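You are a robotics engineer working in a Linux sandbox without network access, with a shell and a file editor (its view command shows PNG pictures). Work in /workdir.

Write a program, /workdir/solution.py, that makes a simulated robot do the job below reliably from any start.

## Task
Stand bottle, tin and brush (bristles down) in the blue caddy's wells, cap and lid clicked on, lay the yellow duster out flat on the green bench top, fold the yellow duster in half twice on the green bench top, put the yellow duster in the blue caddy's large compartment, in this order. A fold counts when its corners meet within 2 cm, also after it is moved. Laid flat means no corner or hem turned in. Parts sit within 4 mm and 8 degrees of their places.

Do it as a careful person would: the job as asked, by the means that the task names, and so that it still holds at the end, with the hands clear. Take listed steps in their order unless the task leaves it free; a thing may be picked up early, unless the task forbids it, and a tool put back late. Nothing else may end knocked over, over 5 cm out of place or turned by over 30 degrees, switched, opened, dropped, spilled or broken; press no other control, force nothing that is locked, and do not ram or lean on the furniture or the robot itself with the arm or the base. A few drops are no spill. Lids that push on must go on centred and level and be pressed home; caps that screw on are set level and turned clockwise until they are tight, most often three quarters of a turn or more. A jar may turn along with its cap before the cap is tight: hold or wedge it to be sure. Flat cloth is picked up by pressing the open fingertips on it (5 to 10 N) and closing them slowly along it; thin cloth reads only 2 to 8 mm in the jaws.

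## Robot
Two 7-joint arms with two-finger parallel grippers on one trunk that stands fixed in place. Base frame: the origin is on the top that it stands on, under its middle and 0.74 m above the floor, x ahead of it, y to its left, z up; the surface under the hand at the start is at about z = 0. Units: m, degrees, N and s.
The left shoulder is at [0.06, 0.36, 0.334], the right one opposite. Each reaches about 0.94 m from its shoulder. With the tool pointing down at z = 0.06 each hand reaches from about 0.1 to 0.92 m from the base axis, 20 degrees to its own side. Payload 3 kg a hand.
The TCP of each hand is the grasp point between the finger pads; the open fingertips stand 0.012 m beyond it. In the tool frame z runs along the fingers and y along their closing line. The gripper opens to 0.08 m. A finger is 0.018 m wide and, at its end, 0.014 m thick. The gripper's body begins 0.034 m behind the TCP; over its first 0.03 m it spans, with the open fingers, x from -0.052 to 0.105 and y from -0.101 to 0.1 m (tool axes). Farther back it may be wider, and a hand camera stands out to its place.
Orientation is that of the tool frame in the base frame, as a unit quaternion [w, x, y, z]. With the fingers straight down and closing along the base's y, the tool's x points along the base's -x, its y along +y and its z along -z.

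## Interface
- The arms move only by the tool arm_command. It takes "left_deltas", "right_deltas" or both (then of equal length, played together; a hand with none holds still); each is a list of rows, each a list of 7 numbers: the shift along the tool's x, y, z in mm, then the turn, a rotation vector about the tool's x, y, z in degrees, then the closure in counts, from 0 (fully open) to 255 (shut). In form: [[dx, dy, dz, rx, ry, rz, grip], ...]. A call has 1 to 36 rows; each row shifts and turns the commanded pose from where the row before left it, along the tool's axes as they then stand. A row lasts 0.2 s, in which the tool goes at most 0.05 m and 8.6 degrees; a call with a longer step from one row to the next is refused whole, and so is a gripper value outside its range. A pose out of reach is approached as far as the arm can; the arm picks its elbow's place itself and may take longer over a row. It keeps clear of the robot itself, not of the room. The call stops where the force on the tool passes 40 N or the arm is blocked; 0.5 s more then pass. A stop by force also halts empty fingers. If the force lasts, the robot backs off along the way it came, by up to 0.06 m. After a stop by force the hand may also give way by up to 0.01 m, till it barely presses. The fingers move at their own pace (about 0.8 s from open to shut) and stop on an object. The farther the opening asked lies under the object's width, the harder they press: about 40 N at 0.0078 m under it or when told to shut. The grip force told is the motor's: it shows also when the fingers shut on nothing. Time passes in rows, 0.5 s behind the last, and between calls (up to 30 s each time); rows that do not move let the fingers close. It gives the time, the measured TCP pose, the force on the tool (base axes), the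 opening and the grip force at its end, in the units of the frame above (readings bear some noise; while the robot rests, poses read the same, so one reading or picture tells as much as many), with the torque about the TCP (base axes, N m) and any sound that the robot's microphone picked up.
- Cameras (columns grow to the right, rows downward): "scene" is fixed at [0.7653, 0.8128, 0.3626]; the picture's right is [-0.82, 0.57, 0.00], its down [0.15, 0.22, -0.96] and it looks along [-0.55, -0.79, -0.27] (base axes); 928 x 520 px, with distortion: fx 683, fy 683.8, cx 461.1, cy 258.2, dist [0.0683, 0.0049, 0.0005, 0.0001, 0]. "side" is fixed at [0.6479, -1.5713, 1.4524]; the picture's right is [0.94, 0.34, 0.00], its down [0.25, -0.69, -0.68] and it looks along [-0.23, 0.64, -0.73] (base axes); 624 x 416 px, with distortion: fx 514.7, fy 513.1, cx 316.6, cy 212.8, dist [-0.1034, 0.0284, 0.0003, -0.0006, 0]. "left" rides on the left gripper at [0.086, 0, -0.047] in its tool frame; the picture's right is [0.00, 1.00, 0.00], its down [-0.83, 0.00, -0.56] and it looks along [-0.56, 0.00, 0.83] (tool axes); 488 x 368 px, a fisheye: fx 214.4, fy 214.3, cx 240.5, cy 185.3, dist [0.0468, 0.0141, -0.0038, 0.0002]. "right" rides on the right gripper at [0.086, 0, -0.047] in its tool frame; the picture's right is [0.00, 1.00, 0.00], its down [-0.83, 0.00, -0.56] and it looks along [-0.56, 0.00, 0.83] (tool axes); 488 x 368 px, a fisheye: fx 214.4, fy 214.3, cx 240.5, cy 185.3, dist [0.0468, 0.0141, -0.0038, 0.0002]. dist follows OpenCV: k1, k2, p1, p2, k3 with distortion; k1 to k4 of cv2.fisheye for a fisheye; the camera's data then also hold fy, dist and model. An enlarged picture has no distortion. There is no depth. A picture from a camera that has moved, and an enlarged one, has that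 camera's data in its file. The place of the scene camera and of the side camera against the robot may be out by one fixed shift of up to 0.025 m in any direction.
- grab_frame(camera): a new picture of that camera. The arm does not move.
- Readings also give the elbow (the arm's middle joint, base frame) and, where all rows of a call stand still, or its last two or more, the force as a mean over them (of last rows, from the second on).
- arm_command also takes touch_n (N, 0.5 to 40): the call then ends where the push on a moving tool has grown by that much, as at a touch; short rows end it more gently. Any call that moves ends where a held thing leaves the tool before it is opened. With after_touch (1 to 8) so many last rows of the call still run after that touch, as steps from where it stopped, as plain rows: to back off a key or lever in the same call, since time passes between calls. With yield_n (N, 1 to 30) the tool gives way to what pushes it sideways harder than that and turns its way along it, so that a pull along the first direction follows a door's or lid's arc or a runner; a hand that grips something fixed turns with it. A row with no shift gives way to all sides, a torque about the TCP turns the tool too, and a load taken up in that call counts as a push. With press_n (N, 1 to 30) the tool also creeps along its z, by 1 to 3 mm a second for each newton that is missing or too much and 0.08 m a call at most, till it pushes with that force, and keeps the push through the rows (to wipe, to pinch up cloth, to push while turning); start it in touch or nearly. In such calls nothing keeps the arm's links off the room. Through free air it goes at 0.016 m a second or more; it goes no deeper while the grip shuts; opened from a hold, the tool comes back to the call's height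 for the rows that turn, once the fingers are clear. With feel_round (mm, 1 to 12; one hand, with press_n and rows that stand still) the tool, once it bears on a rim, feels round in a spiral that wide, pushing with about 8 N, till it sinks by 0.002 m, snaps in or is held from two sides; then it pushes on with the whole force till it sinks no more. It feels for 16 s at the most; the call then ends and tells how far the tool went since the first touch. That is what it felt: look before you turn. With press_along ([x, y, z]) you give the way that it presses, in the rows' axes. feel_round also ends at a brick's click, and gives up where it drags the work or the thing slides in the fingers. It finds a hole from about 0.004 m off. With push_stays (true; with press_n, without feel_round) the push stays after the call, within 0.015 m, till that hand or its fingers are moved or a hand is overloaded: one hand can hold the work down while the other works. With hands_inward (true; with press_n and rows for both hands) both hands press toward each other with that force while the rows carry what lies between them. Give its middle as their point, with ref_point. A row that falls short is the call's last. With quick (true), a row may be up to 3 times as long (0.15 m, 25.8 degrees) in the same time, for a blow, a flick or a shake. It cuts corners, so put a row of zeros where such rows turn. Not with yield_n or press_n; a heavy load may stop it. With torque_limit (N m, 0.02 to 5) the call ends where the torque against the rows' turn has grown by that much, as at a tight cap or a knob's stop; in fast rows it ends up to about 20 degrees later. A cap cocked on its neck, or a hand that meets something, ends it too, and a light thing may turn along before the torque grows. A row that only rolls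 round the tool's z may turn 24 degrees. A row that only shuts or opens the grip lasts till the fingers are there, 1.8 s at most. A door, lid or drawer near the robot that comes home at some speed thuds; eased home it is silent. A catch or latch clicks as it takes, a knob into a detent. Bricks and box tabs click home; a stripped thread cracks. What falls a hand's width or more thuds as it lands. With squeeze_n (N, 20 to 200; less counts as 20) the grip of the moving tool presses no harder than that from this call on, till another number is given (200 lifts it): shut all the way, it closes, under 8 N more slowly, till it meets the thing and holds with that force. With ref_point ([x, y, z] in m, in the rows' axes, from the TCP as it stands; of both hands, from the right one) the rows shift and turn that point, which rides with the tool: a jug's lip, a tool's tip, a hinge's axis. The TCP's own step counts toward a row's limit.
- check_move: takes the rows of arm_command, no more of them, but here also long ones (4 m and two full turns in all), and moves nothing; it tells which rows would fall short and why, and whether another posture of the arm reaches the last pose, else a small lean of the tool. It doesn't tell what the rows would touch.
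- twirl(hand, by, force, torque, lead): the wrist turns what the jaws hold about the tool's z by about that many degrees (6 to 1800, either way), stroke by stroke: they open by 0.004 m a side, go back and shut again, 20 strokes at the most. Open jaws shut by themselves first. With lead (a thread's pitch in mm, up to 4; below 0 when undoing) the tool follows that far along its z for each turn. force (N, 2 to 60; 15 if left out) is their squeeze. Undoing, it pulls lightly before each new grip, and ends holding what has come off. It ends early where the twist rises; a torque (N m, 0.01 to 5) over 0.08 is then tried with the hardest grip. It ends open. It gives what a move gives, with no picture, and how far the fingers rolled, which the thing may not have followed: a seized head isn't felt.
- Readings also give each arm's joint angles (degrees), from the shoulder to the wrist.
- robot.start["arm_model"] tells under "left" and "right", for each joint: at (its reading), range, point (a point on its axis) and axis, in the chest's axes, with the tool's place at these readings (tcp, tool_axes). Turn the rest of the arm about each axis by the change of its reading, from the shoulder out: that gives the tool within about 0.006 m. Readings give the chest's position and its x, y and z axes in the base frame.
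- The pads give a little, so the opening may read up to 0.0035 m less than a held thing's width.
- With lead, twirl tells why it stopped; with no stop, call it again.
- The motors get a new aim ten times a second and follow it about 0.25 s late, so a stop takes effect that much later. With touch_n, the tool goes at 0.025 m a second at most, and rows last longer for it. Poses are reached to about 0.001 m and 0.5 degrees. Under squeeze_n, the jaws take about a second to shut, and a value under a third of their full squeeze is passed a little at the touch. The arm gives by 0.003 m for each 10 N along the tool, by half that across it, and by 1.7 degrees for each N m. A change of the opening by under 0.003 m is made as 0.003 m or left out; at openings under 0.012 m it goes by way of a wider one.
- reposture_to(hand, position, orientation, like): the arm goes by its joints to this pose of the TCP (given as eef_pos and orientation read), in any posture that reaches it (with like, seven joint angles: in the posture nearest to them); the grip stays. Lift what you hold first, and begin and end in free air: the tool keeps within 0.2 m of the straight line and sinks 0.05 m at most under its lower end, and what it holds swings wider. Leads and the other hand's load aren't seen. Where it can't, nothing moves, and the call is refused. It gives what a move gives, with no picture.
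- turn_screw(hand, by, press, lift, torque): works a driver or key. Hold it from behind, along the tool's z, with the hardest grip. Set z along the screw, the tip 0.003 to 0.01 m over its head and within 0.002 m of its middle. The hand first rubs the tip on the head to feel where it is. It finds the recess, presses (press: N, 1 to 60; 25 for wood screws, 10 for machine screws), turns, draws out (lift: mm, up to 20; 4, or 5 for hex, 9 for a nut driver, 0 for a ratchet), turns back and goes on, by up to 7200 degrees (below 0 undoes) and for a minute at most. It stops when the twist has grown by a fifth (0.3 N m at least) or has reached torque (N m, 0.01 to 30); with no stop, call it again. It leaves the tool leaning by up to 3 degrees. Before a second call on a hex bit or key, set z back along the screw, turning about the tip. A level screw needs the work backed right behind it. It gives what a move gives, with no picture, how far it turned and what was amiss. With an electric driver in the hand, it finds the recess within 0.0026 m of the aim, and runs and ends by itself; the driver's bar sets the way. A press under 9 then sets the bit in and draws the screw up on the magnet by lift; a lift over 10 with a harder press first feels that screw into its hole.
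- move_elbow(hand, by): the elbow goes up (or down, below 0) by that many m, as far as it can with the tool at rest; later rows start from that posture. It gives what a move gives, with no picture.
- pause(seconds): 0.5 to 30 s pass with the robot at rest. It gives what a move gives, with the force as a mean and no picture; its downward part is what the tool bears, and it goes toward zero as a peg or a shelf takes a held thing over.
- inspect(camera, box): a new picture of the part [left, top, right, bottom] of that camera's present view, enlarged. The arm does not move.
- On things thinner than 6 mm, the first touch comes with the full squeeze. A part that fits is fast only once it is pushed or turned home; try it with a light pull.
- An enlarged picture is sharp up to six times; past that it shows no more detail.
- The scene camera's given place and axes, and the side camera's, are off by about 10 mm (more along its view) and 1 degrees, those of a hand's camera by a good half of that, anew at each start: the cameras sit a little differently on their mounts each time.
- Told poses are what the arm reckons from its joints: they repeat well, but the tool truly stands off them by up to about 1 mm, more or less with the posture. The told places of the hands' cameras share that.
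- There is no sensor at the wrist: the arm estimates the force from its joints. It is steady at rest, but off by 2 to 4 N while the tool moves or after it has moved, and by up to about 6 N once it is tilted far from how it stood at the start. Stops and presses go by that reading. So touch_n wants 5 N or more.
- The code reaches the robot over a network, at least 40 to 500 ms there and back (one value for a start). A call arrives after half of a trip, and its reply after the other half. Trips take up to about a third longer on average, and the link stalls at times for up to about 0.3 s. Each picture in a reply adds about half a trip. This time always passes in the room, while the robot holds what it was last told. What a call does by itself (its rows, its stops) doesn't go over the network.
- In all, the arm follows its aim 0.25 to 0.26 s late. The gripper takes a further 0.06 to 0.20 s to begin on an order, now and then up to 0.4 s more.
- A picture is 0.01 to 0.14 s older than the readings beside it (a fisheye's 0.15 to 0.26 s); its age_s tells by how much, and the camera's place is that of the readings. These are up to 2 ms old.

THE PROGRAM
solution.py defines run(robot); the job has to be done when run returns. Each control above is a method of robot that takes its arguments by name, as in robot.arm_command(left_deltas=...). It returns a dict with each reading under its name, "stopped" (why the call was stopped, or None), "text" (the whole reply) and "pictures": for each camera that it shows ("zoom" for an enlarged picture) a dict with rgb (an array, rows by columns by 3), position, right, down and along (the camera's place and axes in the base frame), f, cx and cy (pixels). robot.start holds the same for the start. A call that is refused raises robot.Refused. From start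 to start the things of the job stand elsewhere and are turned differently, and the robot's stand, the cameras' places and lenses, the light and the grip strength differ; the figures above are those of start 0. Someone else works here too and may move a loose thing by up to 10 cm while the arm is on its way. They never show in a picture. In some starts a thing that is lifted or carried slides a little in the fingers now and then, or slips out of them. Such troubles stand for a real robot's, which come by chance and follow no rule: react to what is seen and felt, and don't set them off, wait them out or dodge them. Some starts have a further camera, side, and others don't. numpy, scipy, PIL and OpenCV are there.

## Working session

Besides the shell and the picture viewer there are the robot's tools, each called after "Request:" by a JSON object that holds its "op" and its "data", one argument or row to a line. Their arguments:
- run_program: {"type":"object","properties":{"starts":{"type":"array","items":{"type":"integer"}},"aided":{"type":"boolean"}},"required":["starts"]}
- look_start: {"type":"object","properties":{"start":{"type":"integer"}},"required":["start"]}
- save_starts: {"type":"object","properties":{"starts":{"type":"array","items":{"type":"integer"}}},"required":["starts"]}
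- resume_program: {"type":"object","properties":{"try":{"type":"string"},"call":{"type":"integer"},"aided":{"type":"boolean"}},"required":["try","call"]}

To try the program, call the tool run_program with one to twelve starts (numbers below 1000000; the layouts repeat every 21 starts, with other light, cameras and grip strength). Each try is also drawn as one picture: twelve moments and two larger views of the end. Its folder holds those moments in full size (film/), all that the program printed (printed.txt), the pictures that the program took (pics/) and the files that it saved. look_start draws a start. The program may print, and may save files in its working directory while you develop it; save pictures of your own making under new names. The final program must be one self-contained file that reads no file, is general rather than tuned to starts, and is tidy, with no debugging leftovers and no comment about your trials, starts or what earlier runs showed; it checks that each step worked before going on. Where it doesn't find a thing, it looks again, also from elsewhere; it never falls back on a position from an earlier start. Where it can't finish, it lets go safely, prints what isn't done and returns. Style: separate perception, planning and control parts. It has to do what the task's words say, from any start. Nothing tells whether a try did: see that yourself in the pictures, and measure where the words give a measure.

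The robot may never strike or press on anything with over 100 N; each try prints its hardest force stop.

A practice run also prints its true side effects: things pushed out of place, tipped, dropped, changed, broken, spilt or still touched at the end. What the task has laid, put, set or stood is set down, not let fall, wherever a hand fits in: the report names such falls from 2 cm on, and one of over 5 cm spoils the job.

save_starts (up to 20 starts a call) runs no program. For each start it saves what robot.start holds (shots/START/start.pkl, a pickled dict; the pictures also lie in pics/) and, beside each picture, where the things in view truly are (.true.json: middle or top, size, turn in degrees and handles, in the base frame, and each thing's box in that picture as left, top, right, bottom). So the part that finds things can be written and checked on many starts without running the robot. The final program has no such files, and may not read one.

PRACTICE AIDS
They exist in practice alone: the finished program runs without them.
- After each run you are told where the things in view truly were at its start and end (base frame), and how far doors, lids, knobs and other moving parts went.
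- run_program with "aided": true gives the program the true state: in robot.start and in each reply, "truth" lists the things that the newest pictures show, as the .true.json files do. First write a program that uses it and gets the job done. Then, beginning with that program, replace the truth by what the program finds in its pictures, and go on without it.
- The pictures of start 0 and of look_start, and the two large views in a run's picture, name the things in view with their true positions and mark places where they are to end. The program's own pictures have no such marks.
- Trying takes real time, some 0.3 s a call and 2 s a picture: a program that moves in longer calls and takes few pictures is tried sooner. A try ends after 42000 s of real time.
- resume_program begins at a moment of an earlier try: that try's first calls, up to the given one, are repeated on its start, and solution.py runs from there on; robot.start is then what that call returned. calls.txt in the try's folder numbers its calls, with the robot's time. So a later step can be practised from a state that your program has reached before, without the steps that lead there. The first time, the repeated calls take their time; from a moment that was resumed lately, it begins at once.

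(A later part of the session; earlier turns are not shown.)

```bash
cd /workdir; cat src/f_fold.py dev/clothhook.py
```

```text
class Folder:
    """Lays the duster out, folds it twice and puts it in the caddy."""
    ASIDE = Pose(0.10, 0.54, 0.22, -35)

    def __init__(self, station):
        self.station, self.arms, self.eye, self.scene = station, station.arms, station.eye, station.scene
        self.lays = plan_lays(self.scene.caddy)
        self.outline = None

    # ---- looking

    def stand_back(self, near):
        """Takes the left hand aside and the right hand's camera over a point, with both elbows up."""
        poses = {'left': self.ASIDE, 'right': self.eye.over(*near, 0.40, min(135, self.scene.easy_yaw(np.append(near, 0))))}
        paths = {}
        for hand, pose in poses.items():
            here = self.arms.pose(hand)
            paths[hand] = [here if here.z > 0.1 else here.shifted(*-0.03 * heading(here.yaw)).but(z=0.12), pose]
        arrived = self.arms.move(paths, FAST, rest=2)
        for hand, pose in poses.items():
            if not (arrived and self.arms.elbow_is_up(hand)):
                self.arms.swing_out(hand, pose, 10)

    def look(self, z=0.002, near=None):
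        """Sights the duster from above.  Returns the four sides that fit it best."""
        near = self.lays.spot if near is None else near
        for attempt in range(3):
            self.stand_back(near)
            pictures = chain([self.eye.look()], self.station.lookouts())
            self.outline = next((outline for outline in (duster_outline(picture, z) for picture in pictures)
                                 if outline is not None), None)
            if self.outline is None:
                break
            middle = middle_of(self.outline)
            if length(middle - near) < 0.10 or attempt == 2:
                radius = length(self.outline - middle).max() + 0.015
                close = duster_outline(self.eye.zoom(np.append(middle, z), radius), z)
                self.outline = self.outline if close is None else close
                return fit_quad(self.outline)
            near = middle
        raise Stuck('the duster was not found')

    # ---- the moves that the steps are made of

    def approach(self, grips):
        """The hands' paths to just above their grips, each coming from its own side."""
        return {hand: [grip.shifted(*-0.05 * heading(grip.yaw)).but(z=0.14), grip.but(z=0.06)]
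                for hand, grip in grips.items()}

    def reach(self, grips):
        """Brings the hands over their grips; False if they can't get there or the duster has moved."""
        return (self.arms.move(self.approach(grips), FAST, rest=1)
                and not duster_is_gone(self.eye.look(), self.outline))

    def take(self, grips, force=7):
        return self.arms.move(grips, GENTLE) and self.arms.pinch(list(grips), force)

    def let_go(self, hands):
        """Opens the jaws a little and draws the hands back along their fingers."""
        poses = {hand: self.arms.pose(hand).but(gap=0.034) for hand in hands}
        self.arms.move({hand: [pose, pose.shifted(*-0.045 * pose.axes[:, 2])] for hand, pose in poses.items()}, GENTLE)
        return False

    def lay_down(self, hands, spacing, lay):
        """Hangs the held cloth, lays it along the bench and lets go.  False if it slipped on the way."""
        up, down = laying_paths(self.scene, {hand: self.arms.pose(hand) for hand in hands}, spacing, lay)
        rising, sinking = (BRISK, STEADY) if lay.profile is WHOLE else (STEADY, GENTLE)
        whole = self.arms.move(up, rising, rest=2) and self.arms.move(down, sinking)
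        if not whole:
            self.set_down(hands)
        whole = whole and self.arms.hold_cloth(hands)
        self.let_go(hands)
        return whole

    def set_down(self, hands):
        """Lowers whatever the hands still hold, drawing it out across the middle of the work space."""
        poses = {hand: self.arms.pose(hand) for hand in hands}
        middle, spot = np.mean([pose.point for pose in poses.values()], axis=0), self.lays.spot
        shift = spot + (0, min(0.4 * middle[2], 0.12) * np.sign(spot[1] - middle[1])) - middle[:2]
        self.arms.move({hand: pose.shifted(*shift).but(z=0.03) for hand, pose in poses.items()}, STEADY)

    def slide(self, strokes):
        """Presses shut fingertips on the cloth and shifts each by its stroke."""
        paths = self.approach({hand: tip for hand, (tip, _) in strokes.items()})
        if self.arms.move(paths, FAST, rest=1):
            for hand, (tip, stroke) in strokes.items():
                drawn = [tip.shifted(*share * stroke, -0.0042) for share in (0, 0, 0.25, 0.5, 0.75, 1, 1)]
                paths[hand] = [tip.shifted(dz=0.003), *drawn, drawn[-1].but(z=0.04)]
            self.arms.move(paths, STEADY)

    # ---- the steps

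    def spread(self, lay):
        """Hangs the duster by two corners and lays it down."""
        for grips, spacing in spreading_grips(self.scene, self.outline):
            if self.arms.can_move({hand: path + [grips[hand]] for hand, path in self.approach(grips).items()}):
                if self.reach(grips) and self.take(grips):
                    return self.lay_down(list(grips), spacing, lay)
                return self.let_go(list(grips))
        return False

    def lay_out(self):
        """Spreads the duster till it lies flat and square.  Returns its sides."""
        spreads, strokes = 0, 0
        for _ in range(16):
            quad = self.look()
            if is_flat(quad) and (abs(skew(quad)) < 0.007 or strokes > 3):
                return quad
            if is_flat(quad):
                self.slide(squaring_strokes(self.scene, quad))
            elif is_spread(quad) and spreads > 1 and strokes == 0:
                self.slide(smoothing_strokes(self.scene, quad, self.lays.spreads[(spreads - 1) % 2].way))
            else:
                spreads += self.spread(self.lays.spreads[spreads % 2])
                strokes = -1
            strokes += 1
        raise Stuck('the duster could not be laid flat')

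    def fold_once(self, quad):
        grips = crease_grips(self.scene, quad, self.lays.first_fold.way)
        if self.reach(grips) and self.take(grips):
            return self.lay_down(HANDS, None, self.lays.first_fold)
        return self.let_go(HANDS)

    def fold_again(self, quad):
        """The pinch at the first crease comes first and is lifted, so that both layers rise into the other."""
        grips = crease_grips(self.scene, quad, 0, (0.017, 0.021), 0.07, 0.005)
        if (self.reach(grips) and self.take({'left': grips['left']}, 10)
                and self.arms.move({'left': self.arms.pose('left').shifted(dz=0.02)}, GENTLE)
                and self.take({'right': grips['right']}, 10)):
            return self.lay_down(HANDS, None, self.lays.second_fold)
        return self.let_go(HANDS)

    def shift_bundle(self, quad, lay):
        grips = bundle_grip(self.scene, quad)
        if self.reach(grips) and self.take(grips):
            return self.lay_down(['right'], 0.0, lay)
        return self.let_go(['right'])


def scene_zoom(r,p,half):
    c=r.start['pictures']['scene']; d=np.array(p)@TO_BENCH-c['position']; x=c['cx']+c['f']*(d@c['right'])/(d@c['along']); y=c['cy']+c['f']*(d@c['down'])/(d@c['along'])
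    k=half/length(d)*c['f']; H,W=c['rgb'].shape[:2]
    try: r.inspect(camera='scene',box=[int(max(0,x-k)),int(max(0,y-k*.7)),int(min(W,x+k)),int(min(H,y+k*.7))])
    except r.Refused: pass
def pairs(r):
    t=r.truth.get(TN['duster'])
    if not t: return
    C=np.array(t['own_corners'])@TO_BENCH.T; d=lambda i,j,n:round(1000*length((C[i]-C[j])[:n]))
    log('   PAIRS',' '.join('%d%d:%d/%d'%(i,j,d(i,j,2),d(i,j,3)) for i in range(4) for j in range(i+1,4)),'open',t.get('lies_open'))
def cloth_hooks(r,side=True):
    G=globals(); look=Folder.look
    def look2(s,*a,**k):
        q=look(s,*a,**k)
        if side: scene_zoom(r,[*middle_of(s.outline),.01],length(s.outline-middle_of(s.outline)).max()*1.1)
        pairs(r)
        if q: log('   QUAD',q.corners.round(3).tolist(),'sides',(1000*q.sides).round(),'dent',round(1000*q.dent),'skew',round(1000*skew(q)))
        return q
    Folder.look=look2
    lp=G['laying_paths']; mv=Arms.move; ups=[]; downs=[]
    def lp2(*a):
        o=lp(*a); ups.append(o[0]); downs.append(o[1]); return o
    G['laying_paths']=lp2
    def mv2(s,paths,*a,**k):
        o=mv(s,paths,*a,**k)
        if side and ups and paths is ups[-1]:
            p=np.mean([x[-1].point for x in paths.values()],axis=0); scene_zoom(r,p*[1,1,.55],p[2]*.9+.03)
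        if side and ups and paths is downs[-1]:
            p=np.mean([x[-1].point for x in paths.values()],axis=0); scene_zoom(r,(p+np.mean([x[0].point for x in paths.values()],axis=0))*[.5,.5,0]+[0,0,.02],.16)
        return o
    Arms.move=mv2
    trace(Folder,'spread','slide','fold_once','fold_again','shift_bundle',enter=True); trace(Folder,'take','reach')
def station_for(robot):
    "a station for a fresh or a resumed run"
    r=Spy(robot); f='/workdir/my/station%d.pkl'%r.k
    if 'arm_model' in robot.start and robot.start['t']<0.01:
        st=Station(r); st.get_ready(); pickle.dump((st.eye.mount,st.eye.cast,tuple(st.scene.caddy),{k:v for k,v in robot.start.items() if k!='truth'}),open(f,'wb'))
    else:
        mount,cast,caddy,r.start=pickle.load(open(f,'rb')); st=Station(r); st.eye.mount,st.eye.cast,st.scene.caddy=mount,cast,Place(*caddy)
        st.arms.state=robot.start if 'left_eef_pos' in robot.start else r.pause(seconds=.5)
        for h,y in(('left',-45),('right',135)): st.arms.aim[h]=Pose(0,0,0,y,gap=0 if st.arms.state[h+'_grasp_force']>5 else st.arms.gap(h))
    return r,st
def close_to(A,gaps,force,lead=0):
    "gaps: {hand:[...]} equal length"
    P={h:A.pose(h) for h in gaps}
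    return A.move({h:[P[h]]*lead+[P[h].but(gap=g).shifted(0.0003*(i%2)) for i,g in enumerate(gs)] for h,gs in gaps.items()},press_n=force)
def hang(f,r,z=.17):
    A=f.arms; A.move({h:A.pose(h).but(z=z) for h in HANDS},STEADY,rest=2); f.eye.zoom(A.pose('right').point-[0,0,.04],.1)
def sweep_pinch(A,hands,inward,force,step=.007):
    "close with the inner finger staying put"
    P={h:A.pose(h) for h in hands}; g0=max(p.gap for p in P.values()); gs=np.linspace(g0,.014,int((g0-.014)/step)+2)[1:]
    ok=A.move({h:[p]*3+[p.shifted(*(g0-g)/2*inward).but(gap=g) for g in gs] for h,p in P.items()},press_n=force)
    return ok and A.move({h:A.pose(h).but(gap=0.0).shifted(*.004*inward,0.0005) for h in hands})
def offs(r,way):
    t=r.truth.get(TN['duster']); C=np.array(t['own_corners'])@TO_BENCH.T; m=C.mean(axis=0)
    log('   OFFS along',((C-m)[:,:2]@heading(way)*1000).round(),'across',((C-m)[:,:2]@heading(way+90)*1000).round(),'z',(C[:,2]*1000).round(),'top',t.get('top_z'))
def staged(A,force,delays,step=.0035,inward=None):
    P={h:A.pose(h) for h in delays}; g0=max(p.gap for p in P.values()); gs=list(np.linspace(g0,.015,int(round((g0-.015)/step))+1)); n=max(delays.values())
    G={h:[g0]*(2+d)+gs+[gs[-1]]*(n-d)+[0,0,0] for h,d in delays.items()}
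    sh=lambda g: np.zeros(2) if inward is None else (g0-max(g,.006))/2*inward
    return A.move({h:[P[h].but(gap=g).shifted(*sh(g)).shifted(0.0003*(i%2)) for i,g in enumerate(G[h])] for h in P},press_n=force)
def staged_to(A,force,delays,last,step=.0035):
    P={h:A.pose(h) for h in delays}; g0=max(A.gap(h) for h in P); gs=list(np.linspace(g0,last,int(round((g0-last)/step))+1)); n=max(delays.values())
    G={h:[g0]*(2+d)+gs+[gs[-1]]*(n-d+1) for h,d in delays.items()}
    return A.move({h:[P[h].but(gap=g).shifted(0.0003*(i%2)) for i,g in enumerate(G[h])] for h in P},press_n=force)
def topple(A,hands,way,push=.035):
    P={h:A.pose(h) for h in hands}; w=heading(way)
    return A.move({h:[p.shifted(*g/2*w).but(gap=g) for g in (.02,.04,.06,.08)]+[p.shifted(*(.04+push)*w).but(gap=.08),p.shifted(*(.04+push)*w,.06).but(gap=.08)] for h,p in P.items()},GENTLE)
def cs(r,tag=''):
    t=r.truth.get(TN['duster']); C=np.array(t['own_corners'])@TO_BENCH.T; log('   C',tag,(1000*C).round().astype(int).tolist(),'top',t.get('top_z'))
def truec(r): return np.array(r.truth[TN['duster']]['own_corners'])@TO_BENCH.T
def sweep(A,hands,inward,force,step=.007,last=.015):
    P={h:A.pose(h) for h in hands}; g0=max(p.gap for p in P.values()); gs=np.linspace(g0,last,int((g0-last)/step)+2)[1:]
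    ok=A.move({h:[p]*3+[p.shifted(*(g0-g)/2*inward).but(gap=g) for g in gs] for h,p in P.items()},press_n=force)
    return ok and A.move({h:A.pose(h).but(gap=0.0).shifted(*(last-.005)/2*inward,0.001) for h in hands})
def sweep(A,hands,inward,force,step=.007,last=.015):
    P={h:A.pose(h) for h in hands}; g0=max(p.gap for p in P.values()); gs=np.linspace(g0,last,int((g0-last)/step)+2)[1:]
    A.move({h:[p]*3+[p.shifted(*(g0-g)/2*inward).but(gap=g) for g in gs] for h,p in P.items()},press_n=force)
    return A.move({h:A.pose(h).but(gap=0.0).shifted(*(last-.005)/2*inward,0.001) for h in hands})
def edge_pinch(edge,inward,facing,d,roll,z):
    gap=d+.006; p=pinch_at(edge+(d-gap/2)*inward,facing,gap,z)
    return p.but(roll=roll*np.sign(left_of(facing)@inward)*-1)
def fold2(f,r,q,way,inh=.020,inc=.014,d=.036,roll=2.5,force=9,over=.003):
    A=f.arms; al=heading(way); a,b=side_toward(q,way+180); ta,tb=side_toward(q,way)[::-1]
    if a[1]>b[1]: a,b,ta,tb=b,a,tb,ta
    al=unit(ta+tb-a-b); ac=left_of(al)*np.sign(left_of(al)[1])
    hem=lambda p: p+((f.outline[length(f.outline-p)<.03]-p)@ac).min()*ac
    cre=lambda p: p+((f.outline[length(f.outline-p)<.03]-p)@ac).max()*ac
    E=[crossing(f.outline,p,al)[0] for p in (hem(a)+inh*ac,cre(b)-inc*ac)]; T=[crossing(f.outline,p,al)[1] for p in (hem(ta)+inh*ac,cre(tb)-inc*ac)]
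    log('E',fmt(E),'T',fmt(T))
    g=share_out(f.scene,edge_pinch(E[0],al,ac,d,roll,.006),edge_pinch(E[1],al,-ac,d,roll,.006)); log(fmt(g))
    A.move(f.approach(g),FAST,rest=1); A.move(g,GENTLE); f.eye.zoom(A.pose('right').point-[0,0,.01],.04)
    sweep(A,HANDS,al,force); f.eye.zoom(A.pose('right').point,.04); cs(r,'shut')
    P={h:A.pose(h) for h in HANDS}; T={'right':T[0]-(d-over)*al,'left':T[1]-(d-over)*al}
    arc=[(.02,.03),(.11,.06),(.29,.095),(.5,.112),(.72,.095),(.9,.055),(1,.025)]
    path={h:[p.shifted(*s*(T[h]-p.point[:2])).but(z=z,roll=p.roll*(1-s)) for s,z in arc] for h,p in P.items()}
    mid=np.mean(list(T.values()),axis=0)
    A.move({h:p[:2] for h,p in path.items()},GENTLE,rest=1); f.eye.zoom(A.pose('right').point-[0,0,.03],.07); cs(r,'lift')
    if np.sort(truec(r)[:,2])[2]<.025: return
    A.move({h:p[2:] for h,p in path.items()},STEADY); cs(r,'down')
    P={h:A.pose(h) for h in HANDS}
    A.move({h:[p.shifted(*g/2*al).but(gap=g) for g in (.015,.03,.045)]+[p.shifted(*.0225*al).but(gap=.045,z=.06)] for h,p in P.items()},GENTLE); f.eye.zoom(A.pose('right').point-[0,0,.05],.05); cs(r,'free')
    A.move({h:[p.but(z=z,gap=0).shifted(*s*al) for s,z in ((-.015,.06),(-.015,.06),(-.015,.024),(d-.012,.023))+((d-.012,.0145),)*10+((d-.012,.06),)] for h,p in P.items()},GENTLE)
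    f.eye.zoom(A.pose('right').point-[0,0,.05],.05); cs(r,'ironed')
    return f.look(.009,mid-.04*al)
def stow(f,r,q,way,d=.032,roll=3,force=8):
    A=f.arms; a,b=side_toward(q,way); inw=left_of(unit(b-a)); nose=crossing(f.outline,(a+b)/2,inw)[0]
    fac=left_of(inw)*np.sign(left_of(inw)[1])
    g=share_out(f.scene,edge_pinch(nose,inw,fac,d,roll,.009)); log(fmt(g))
    A.move(f.approach(g),FAST,rest=1); A.move(g,GENTLE); f.eye.zoom(A.pose('right').point-[0,0,.01],.09)
    sweep(A,['right'],inw,force); f.eye.zoom(A.pose('right').point,.09); cs(r,'shut')
    cad=f.scene.caddy; w=heading(cad.yaw); end=cad.carry([COMPARTMENT[0]+.074-d+.005,COMPARTMENT[1]+.005,0])[:2]
    p=A.pose('right'); Q=lambda s,z: Pose(*(end-s*w),z,cad.yaw+90,5,0,0.0)
    A.move({'right':[p.shifted(*-.01*inw).but(z=.05),Q(.27,.10),Q(.17,.10)]},STEADY); scene_zoom(r,[.45,.28,.04],.16); cs(r,'mid')
    A.move({'right':[Q(.10,.09),Q(.03,.05),Q(0,.028)]},GENTLE); scene_zoom(r,[.62,.28,.02],.14); cs(r,'in')
    p=A.pose('right'); A.move({'right':[p.shifted(*g/2*w).but(gap=g) for g in (.015,.03)]+[p.shifted(*.015*w).but(gap=.03,z=.08)]},GENTLE); cs(r,'free')
    q=f.look(.012,end-.04*w); scene_zoom(r,[.62,.28,.02],.14); return q
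def rel(r,tag=''):
    C=truec(r); d=C-C.mean(axis=0); D=length(C[:,None]-C[None])
    log('   REL',tag,(1000*d).T.round().astype(int).tolist(),'at',C.mean(axis=0).round(3),'max3',round(1000*D.max()),'max2',round(1000*length(C[:,None,:2]-C[None,:,:2]).max()))
def hang_lay(f,r,d,prof,lean,dv=0.0):
    A=f.arms; cad=f.scene.caddy; w=heading(cad.yaw); end=cad.carry([COMPARTMENT[0]+.078-d+.005,COMPARTMENT[1]+.005+dv,0])[:2]
    p=A.pose('right'); Q=lambda s,z,l=lean: Pose(*(end-s*w),z,cad.yaw+90,5,-l,0.0)
    A.move({'right':[p.shifted(-.01).but(z=.05),p.shifted(-.05).but(z=.12,roll=-lean*.4),p.shifted(-.04).but(z=prof[0][1],roll=-lean),Q(*prof[0])]},STEADY,rest=2); scene_zoom(r,A.pose('right').point-[0,0,.08],.14); rel(r,'hang')
    A.move({'right':[Q(*x) for x in prof[1:]]},GENTLE); scene_zoom(r,[.62,.28,.02],.14); rel(r,'in')
    p=A.pose('right'); A.move({'right':[p.but(gap=.03),p.but(gap=.03).shifted(*-.05*p.axes[:,2])]},GENTLE); rel(r,'free')
    scene_zoom(r,[.62,.28,.02],.14)
def nose_grip(f,r,hem=None,d=.032,roll=3,force=8,way=0):
    A=f.arms; f.outline=duster_outline(f.eye.zoom(np.append(truec(r)[:,:2].mean(axis=0)+(.07,.07),.009),.125),.009); q=fit_quad(f.outline)
    a,b=side_toward(q,way); inw=left_of(unit(b-a)); nose=crossing(f.outline,(a+b)/2 if hem is None else a+hem*unit(b-a),inw)[0]
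    g=share_out(f.scene,edge_pinch(nose,inw,unit(b-a),d,roll,.009)); log(fmt(g))
    A.move(f.approach(g),FAST,rest=1); A.move(g,GENTLE)
    sweep(A,['right'],inw,force); f.eye.zoom(A.pose('right').point,.08); rel(r,'shut'); return (nose-(a+b)/2)@unit(b-a)
def drag_in(f,r,d,dv=0.0,top=.075,lean=25,prof=None):
    A=f.arms; cad=f.scene.caddy; w=heading(cad.yaw); end=cad.carry([COMPARTMENT[0]+.078-d+.005,COMPARTMENT[1]+.005+dv,0])[:2]
    p=A.pose('right'); Q=lambda s,z,l=lean: Pose(*(end-s*w),z,cad.yaw+90,5,-l,0.0)
    A.move({'right':[p.shifted(.004).but(z=.03),Q(.28,.05),Q(.215,top)]},GENTLE); scene_zoom(r,[.42,.28,.03],.14); rel(r,'mid')
    A.move({'right':[Q(.12,top),Q(.04,.05),Q(0,.036 if lean else .026)]},GENTLE); rel(r,'in')
    p=A.pose('right'); A.move({'right':[p.but(gap=.03),p.but(gap=.03).shifted(*-.05*p.axes[:,2])]},GENTLE); rel(r,'free')
    scene_zoom(r,[.62,.28,.02],.14)
```

```bash
cd /workdir; cat src/c_plan.py
```

```text
# ======================================================================================
# Planning
# ======================================================================================

def underside(x, y, z, step=0.006):
    """Points that fill a level rectangle."""
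    xs, ys = (np.linspace(*span, int((span[1] - span[0]) / step) + 2) for span in (x, y))
    return np.array([(a, b, z) for a in xs for b in ys])


HAND_BODY = np.vstack([underside((-0.026, 0.026), (-0.101, 0.101), -0.036),
                       underside((-0.033, 0.033), (-0.101, 0.101), -0.075, 0.02),
                       underside((-0.052, -0.026), (-0.02, 0.02), -0.034),
                       underside((-0.052, -0.05), (-0.02, 0.02), -0.07),
                       underside((0.072, 0.105), (-0.014, 0.014), -0.036),
                       underside((-0.05, 0.05), (-0.05, 0.05), -0.13, 0.025)])
FINGER = np.vstack([underside((-0.009, 0.009), (0.0, 0.014), 0.012), underside((-0.011, 0.011), (0.014, 0.026), -0.02)])


def hand_points(pose):
    finger = FINGER + [0, pose.gap / 2, 0]
    return pose.point + np.vstack([HAND_BODY, finger, finger * [1, -1, 1]]) @ pose.axes.T


class Relief:
    """A height map of the things on the bench, each grown sideways by a margin."""
    CELL = 0.002
    CORNER = np.array([BENCH[0] - 0.2, BENCH[2] - 0.2])

    def __init__(self, solids, margin):
        self.heights = np.zeros((600, 800), np.float32)
        levels = [(z, points[points[:, 2] > z - 0.002]) for points in solids for z in np.unique(points[:, 2].round(3))]
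        for z, points in sorted(levels, key=lambda level: level[0]):
            outline = cv2.convexHull(self.cells(points).astype(np.int32))
            cv2.fillConvexPoly(self.heights, outline, float(z))
            cv2.polylines(self.heights, [outline], True, float(z), int(2 * margin / self.CELL) + 1)

    def cells(self, points):
        return np.clip(np.round((points[:, :2] - self.CORNER) / self.CELL).astype(int), 0, (799, 599))

    def room(self, points):
        """By how much points could sink before one of them meets something."""
        column, row = self.cells(points).T
        return (points[:, 2] - self.heights[row, column]).min()


class Scene:
    """What was last seen on the bench."""

    def __init__(self, shoulders):
        self.shoulders, self.shoulder = shoulders, shoulders['right']
        self.columns = [(point[:2], 0.07) for point in shoulders.values()] + [(np.zeros(2), 0.05)]
        self.caddy, self.duster, self.parts = None, None, {}

    def relief(self, margin, without=None):
        solids = [place.carry(PARTS[name].hull) for name, place in self.parts.items() if name != without]
        solids += [self.caddy.carry(corners(*CADDY_HALF, CADDY_RIM))]
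        solids += [] if self.duster is None else [self.duster]
        return Relief(solids, margin)

    def camera_is_clear(self, pose):
        """Whether the hand's camera keeps off the arms' bases and the post between them."""
        camera = (pose.point + pose.axes @ (0.09, 0, -0.05))[:2]
        return all(length(camera - middle) > radius + 0.02 for middle, radius in self.columns)

    def crowding(self, point, hand):
        """By how much a hand is too near to the robot's own parts, or to the bench's edge."""
        gaps = [length(hand[::4, :2] - middle).min() - radius - 0.015 for middle, radius in self.columns]
        gaps += [length((point - self.shoulder)[:2]) - 0.31, 0.0 if on_bench(point, 0.05) else -0.05]
        return -sum(min(gap, 0.0) for gap in gaps)

    def easy_yaw(self, point):
        """The middle of the right hand's range of yaw at a point."""
        return wrap(bearing(point - self.shoulder), 60) + 45


Hold = namedtuple('Hold', 'shift axes')     # a held part's frame in the hand's


def hold_of(pose, place):
    return Hold((place.point - pose.point) @ pose.axes, pose.axes.T @ place.axes)


def held_points(name, hold, pose):
    return pose.point + (hold.shift + PARTS[name].hull @ hold.axes.T) @ pose.axes.T


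def grasps(name, scene):
    """Poses that take a standing part without touching its neighbours, the easiest first."""
    part, place = PARTS[name], scene.parts[name]
    relief, easy = scene.relief(0.003, name), scene.easy_yaw(place.point)
    yaws = [easy + turn_by for turn_by in (0, -25, 25, -55, 55, -85, 85, -115, -150)]
    if name == 'brush':
        yaws = sorted((wrap(place.yaw + flip, easy) for flip in (0, 180)), key=lambda yaw: abs(yaw - easy))
    for yaw in yaws:
        for pitch in (-15, -21, 0):
            pose = Pose(place.u, place.v, place.z + part.grip, yaw, pitch, 0, part.width + 0.016)
            if relief.room(hand_points(pose)) > 0.0 and scene.camera_is_clear(pose):
                yield pose


def settings(name, scene, grasp, target):
    """Poses that stand a part, taken at `grasp`, at a target; those with the least turning first."""
    part, easy = PARTS[name], scene.easy_yaw(target.point)
    if name == 'brush':
        yaws = [wrap(grasp.yaw - scene.parts[name].yaw + target.yaw + flip, easy) for flip in (0, 180)]
    else:
        yaws = [grasp.yaw] + [wrap(target.yaw + yaw, easy) for yaw in range(0, 360, 15)]
    poses = [grasp.but(u=target.u, v=target.v, z=target.z + part.grip, yaw=yaw, gap=part.width + 0.012)
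             for yaw in yaws if abs(yaw - easy) < 140]
    relief = scene.relief(0.006, name)
    return sorted(poses, key=lambda pose: abs(pose.yaw - grasp.yaw)
                  - 1e5 * min(0.0, relief.room(hand_points(pose)[:len(HAND_BODY)]) - 0.009))


def carry_route(name, scene, hold, start, end):
    """The route that carries a part lowest over the bench while the arm keeps well off the robot."""
    relief = scene.relief(0.012, name)
    side = np.cross(UP, unit((end.point - start.point) * [1, 1, 0]))
    share = np.linspace(0, 1, int(length(end.point - start.point) / 0.03) + 4)
    swerves = np.linspace(-0.18, 0.18, 25)
    bends = 6 * (swerves[:, None] - swerves) ** 2 + (np.abs(swerves[:, None] - swerves) > 0.035)
    totals, stations, choices = np.where(np.abs(swerves) < 1e-6, 0.0, 1e3), [], []
    for done in share:
        pose = start.but(u=0.0, v=0.0, z=0.0, yaw=np.interp(done, (0.2, 0.95), (start.yaw, end.yaw)), gap=0.0)
        hand = hand_points(pose.but(gap=PARTS[name].width))
        load = np.vstack([hand, held_points(name, hold, pose)])
        points = (start.point + done * (end.point - start.point) + np.outer(swerves, side)) * [1, 1, 0]
        needs = np.array([0.014 - relief.room(load + point) for point in points])
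        costs = needs + [4 * scene.crowding(point, hand + point) for point in points]
        stations.append([pose.but(u=u, v=v, z=z) for (u, v, _), z in zip(points, needs)])
        choices.append((totals + bends).argmin(axis=1))
        totals = costs + ((totals + bends).min(axis=1) if done else totals)
    lane, route = len(swerves) // 2, []
    for station, choice in zip(stations[::-1], choices[::-1]):
        route.insert(0, station[lane])
        lane = choice[lane]
    needs = np.array([pose.z for pose in route])
    needs[[0, -1]] = np.maximum(needs[[0, -1]], (start.z, end.z))
    apart = np.abs(np.arange(len(needs))[:, None] - np.arange(len(needs)))
    heights = (needs - 0.015 * np.maximum(apart - 1, 0)).max(axis=1)
    return [pose.but(z=z) for pose, z in zip(route, heights)] + [end.but(gap=0.0)]


def free_spots(scene, near, name):
    """Bare spots of the bench with room for the hand all round, the nearest first."""
    relief = scene.relief(0.004, name)
    spots = [np.array([u, v, 0.0]) for u in np.arange(0.1, 0.8, 0.03) for v in np.arange(-0.05, 0.38, 0.03)]
    free = [spot for spot in spots if length((spot - scene.shoulder)[:2]) > 0.33
            and relief.room(spot + lathe((0.02, 0.001), (0.06, 0.001), (0.09, 0.03), (0.125, 0.03))) > 0]
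    return sorted(free, key=lambda spot: length(spot - near))


# ---- the duster

# A way to lay held cloth down.  end: where the hands' middle ends;  way: the bearing that they lead it along
# profile: from the hang on, how far short of the end they are, and how high;  lean: how far the fingers point back
Lay = namedtuple('Lay', 'end way profile lean')

WHOLE = ((0.29, 0.33), (0.28, 0.285), (0.235, 0.225), (0.10, 0.08), (0.037, 0.025), (0.0, 0.0165))
HALVED = ((0.19, 0.175), (0.18, 0.14), (0.13, 0.105), (0.03, 0.035), (0.0, 0.027))
QUARTERED = ((0.17, 0.17), (0.16, 0.13), (0.11, 0.09), (0.03, 0.046), (0.0, 0.040))
OVER_WALL = ((0.17, 0.185), (0.15, 0.15), (0.10, 0.125), (0.02, 0.055), (0.0, 0.044))
Lays = namedtuple('Lays', 'spot spreads first_fold second_fold stowing')
TOWARD_LEFT = heading(135)


def plan_lays(caddy):
    """Where the duster is laid at each step: on clear bench beside the caddy, in both hands' reach."""
    spot = np.array([np.clip(caddy.carry(corners(*CADDY_HALF, 0))[:, 0].min() - 0.19, 0.24, 0.32), 0.26])
    inside = caddy.carry([COMPARTMENT[0] + 0.062, COMPARTMENT[1] - 0.002, 0])[:2]
    return Lays(spot, (Lay(spot + (0, 0.135), 90, WHOLE, 0), Lay(spot - (0, 0.13), -90, WHOLE, 0)),
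                Lay(spot + (0, 0.125), 90, HALVED, 25), Lay(spot + (0.03, 0.07), 45, QUARTERED, 35),
                Lay(inside, caddy.yaw, OVER_WALL, 38))


def tip_drop(pitch):
    """How far the fingertips reach below the grasp point."""
    return 0.012 * np.cos(np.radians(pitch)) + 0.009 * abs(np.sin(np.radians(pitch)))


def wrist_bend(pose, shoulder):
    """About how far the wrist is bent at a pose on the bench.  A straight wrist misreads forces."""
    away, lean = (pose.point - shoulder)[:2], np.degrees(pose.axes[:2, 2])
    return np.hypot(max(112 * (length(away) - 0.35) - 1.4 * lean @ unit(away), 0), lean @ left_of(unit(away)))


def hands_are_clear(poses):
    return len(poses) < 2 or cKDTree(hand_points(poses['left'])).query(hand_points(poses['right']))[0].min() > 0.010


def share_out(scene, *poses, hands=('right', 'left')):
    """Gives each pose to the hand on its side, leaning so that the wrists are bent and the hands
    keep apart, with the fingertips just off the cloth.  None if the hands would meet."""
    leans = []
    for hand, pose in zip(hands, sorted(poses, key=lambda pose: pose.point[:2] @ TOWARD_LEFT)):
        yaw = wrap(pose.yaw, 135 if hand == 'right' else -45)
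        options = [pose.but(z=pose.z + tip_drop(pitch), yaw=yaw, pitch=pitch) for pitch in (0, 5, -5, 10, -10, 15, -15)]
        leans.append([(abs(option.pitch - 1) + 4 * max(0, 15 - wrist_bend(option, scene.shoulders[hand])), option)
                      for option in options])
    choices = sorted(product(*leans), key=lambda choice: sum(cost for cost, _ in choice))
    return next(filter(hands_are_clear, (dict(zip(hands, [pose for _, pose in choice])) for choice in choices)), None)


def pinch_at(point, facing, gap, z=0.004):
    """A pinch whose jaws close across the direction that the back of the hand faces."""
    return Pose(point[0], point[1], z, bearing(facing), 0.0, 0.0, gap)


def tip_pinch(tip, toward, inset):
    """A square corner is taken by the hem that leads toward the other hand, a narrow tip across its width."""
    if tip.angle < 75:
        inward = unit(tip.legs.sum(axis=0))
        return pinch_at(tip.point + 0.015 * inward, inward, 0.06)
    hem, other = sorted(tip.legs, key=lambda leg: -leg @ toward)
    hem = unit(toward) if inset > 0.02 else hem
    inward = left_of(hem) * np.sign(left_of(hem) @ other)
    return pinch_at(tip.point + inset * hem + 0.012 * inward, hem, 0.05)


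def spreading_grips(scene, outline):
    """Pinches to hang the duster from, each with the spacing for the hang: first the two ends of a
    straight hem, then two tips that stick out of the heap, and last any one part that sticks out."""
    middle, options = middle_of(outline), []
    for a, b in combinations(find_tips(outline), 2):
        span = b.point - a.point
        in_line = min((a.legs @ unit(span)).max(), -(b.legs @ unit(span)).min()) > 0.95
        flaw = abs(a.angle - 90) + abs(b.angle - 90)
        if in_line and flaw < 30 and 0.85 < length(span) / DUSTER_SIDE < 1.05:
            options.append((flaw + 0.4 * abs(wrap(bearing(span), 0, 180)), a, b, 0.04, None))
        elif 0.1 < length(span) < 1.05 * DUSTER_SIDE:
            cost = sum(500 - 1000 * length(tip.point - middle) + 2 * max(0, tip.angle - 92) for tip in (a, b))
            options.append((cost, a, b, 0.013, 0.25))
    for _, a, b, inset, spacing in sorted(options, key=lambda option: option[0]):
        grips = share_out(scene, tip_pinch(a, b.point - a.point, inset), tip_pinch(b, a.point - b.point, inset))
        if grips:
            yield grips, spacing
    for point in (outline[np.argmax(length(outline - middle))], outline[np.argmax(outline[:, 0])]):
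        inward = unit(middle - point)
        yield share_out(scene, pinch_at(point + 0.02 * inward, inward, 0.06)), 0.0


def is_spread(quad):
    """Whether the duster lies open, though a hem may stand up or a corner be turned in."""
    return quad.sides.min() > 0.88 * DUSTER_SIDE and quad.dent < 0.03


def is_flat(quad):
    return quad.sides.min() > 0.967 * DUSTER_SIDE and quad.dent < 0.007


def skew(quad):
    """By how much the first diagonal is longer than the second."""
    return length(quad.corners[2] - quad.corners[0]) - length(quad.corners[3] - quad.corners[1])


def corner_strokes(scene, quad, strokes):
    """For each hand, where its shut fingertips rest on one of the given corners, and that corner's stroke."""
    plan = {}
    for corner, stroke in strokes.items():
        outward = unit(quad.corners[corner] - quad.corners[corner - 2])
        hand, facing = ('left', (1, 0)) if outward[0] < 0 else ('right', (-1, 0))
        tip = pinch_at(quad.corners[corner] - 0.035 * outward, facing, 0.0)
        plan[hand] = share_out(scene, tip, hands=[hand])[hand], stroke
    return plan


def smoothing_strokes(scene, quad, way):
    """Strokes that draw the duster away from the hem that it was led by, so that this hem lies down."""
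    trailing = np.argsort(quad.corners @ heading(way))[:2]
    return corner_strokes(scene, quad, {corner: -0.035 * heading(way) for corner in trailing})


def squaring_strokes(scene, quad):
    """Strokes that stretch the shorter diagonal."""
    stretch = 0.001 + 0.45 * abs(skew(quad))
    return corner_strokes(scene, quad, {corner: stretch * unit(quad.corners[corner] - quad.corners[corner - 2])
                                        for corner in ((1, 3) if skew(quad) > 0 else (0, 2))})


def crease_grips(scene, quad, way):
    """Pinches at the middles of two opposite hems, which hang the duster folded in half.  The half that
    is laid underneath takes the longer way round the fold, so they are shifted toward the other half."""
    a, b = (np.mean(side_toward(quad, way + side), axis=0) - 0.0045 * heading(way) for side in (-90, 90))
    along = unit(b - a)
    return share_out(scene, pinch_at(a + 0.021 * along, along, 0.04), pinch_at(b - 0.021 * along, -along, 0.04))


def strip_grips(scene, outline, hems, shift):
    """Pinches that halve the once folded duster, square to the side where its hems lie.  The half that
    is laid underneath takes the longer way round the fold, so they are shifted toward the other half."""
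    along = unit(hems[1] - hems[0])
    inward = left_of(along)
    spread = (outline - hems[0])[(outline - hems[0]) @ inward < 0.025] @ along
    near, far = crossing(outline, hems[0] + ((spread.min() + spread.max()) / 2 - shift) * along, inward)
    return share_out(scene, pinch_at(near + 0.017 * inward, inward, 0.066, 0.005),
                     pinch_at(far - 0.014 * inward, -inward, 0.066, 0.005))


def bundle_grip(scene, outline, crease):
    """A pinch whose one finger rests on the twice folded duster while the other stands beside its crease."""
    along = unit(crease[1] - crease[0])
    edge, _ = crossing(outline, crease[0] + 0.06 * along, left_of(along))
    return share_out(scene, pinch_at(edge + 0.012 * left_of(along), along, 0.05, 0.009))


def laying_paths(scene, held, spacing, lay):
    """The hands' paths up to the hang, and from there down to where the cloth lies."""
    across = wrap(lay.way + 90, 135, 180)
    points = np.array([held[hand].point[:2] for hand in held])
    span = held['left'].point - held['right'].point if len(held) == 2 else np.zeros(2)
    before = np.array([*points.mean(axis=0), wrap(bearing(span), 135), length(span[:2])])
    after = np.array([*(lay.end - lay.profile[0][0] * heading(lay.way)), across,
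                      before[3] + 0.003 if spacing is None else spacing])
    up, down = {}, {}
    for hand, pose in held.items():
        side, yaw = (0.5, across - 180) if hand == 'left' else (-0.5, across)
        pitch, roll = pose.pitch, lay.lean * np.sin(np.radians(lay.way - yaw))
        if lay.profile is WHOLE:
            last = pinch_at(lay.end + side * after[3] * heading(across), heading(yaw), 0.0)
            pitch = share_out(scene, last, hands=[hand])[hand].pitch
        up[hand] = [pose.but(z=0.06)]
        for done in (0.25, 0.5, 0.75, 1.0):
            u, v, angle, apart = before + done * (after - before)
            up[hand].append(Pose(*(np.array([u, v]) + side * apart * heading(angle)),
                                 np.interp(done, (0, 0.5), (0.06, lay.profile[0][1])), pose.yaw + done * (yaw - pose.yaw),
                                 *[np.interp(done, (0.25, 1), ends) for ends in ((pose.pitch, pitch), (0, roll))], 0.0))
        down[hand] = [up[hand][-1].shifted(*(lay.profile[0][0] - short) * heading(lay.way)).but(z=z)
                      for short, z in lay.profile[1:]]
    return up, down
```

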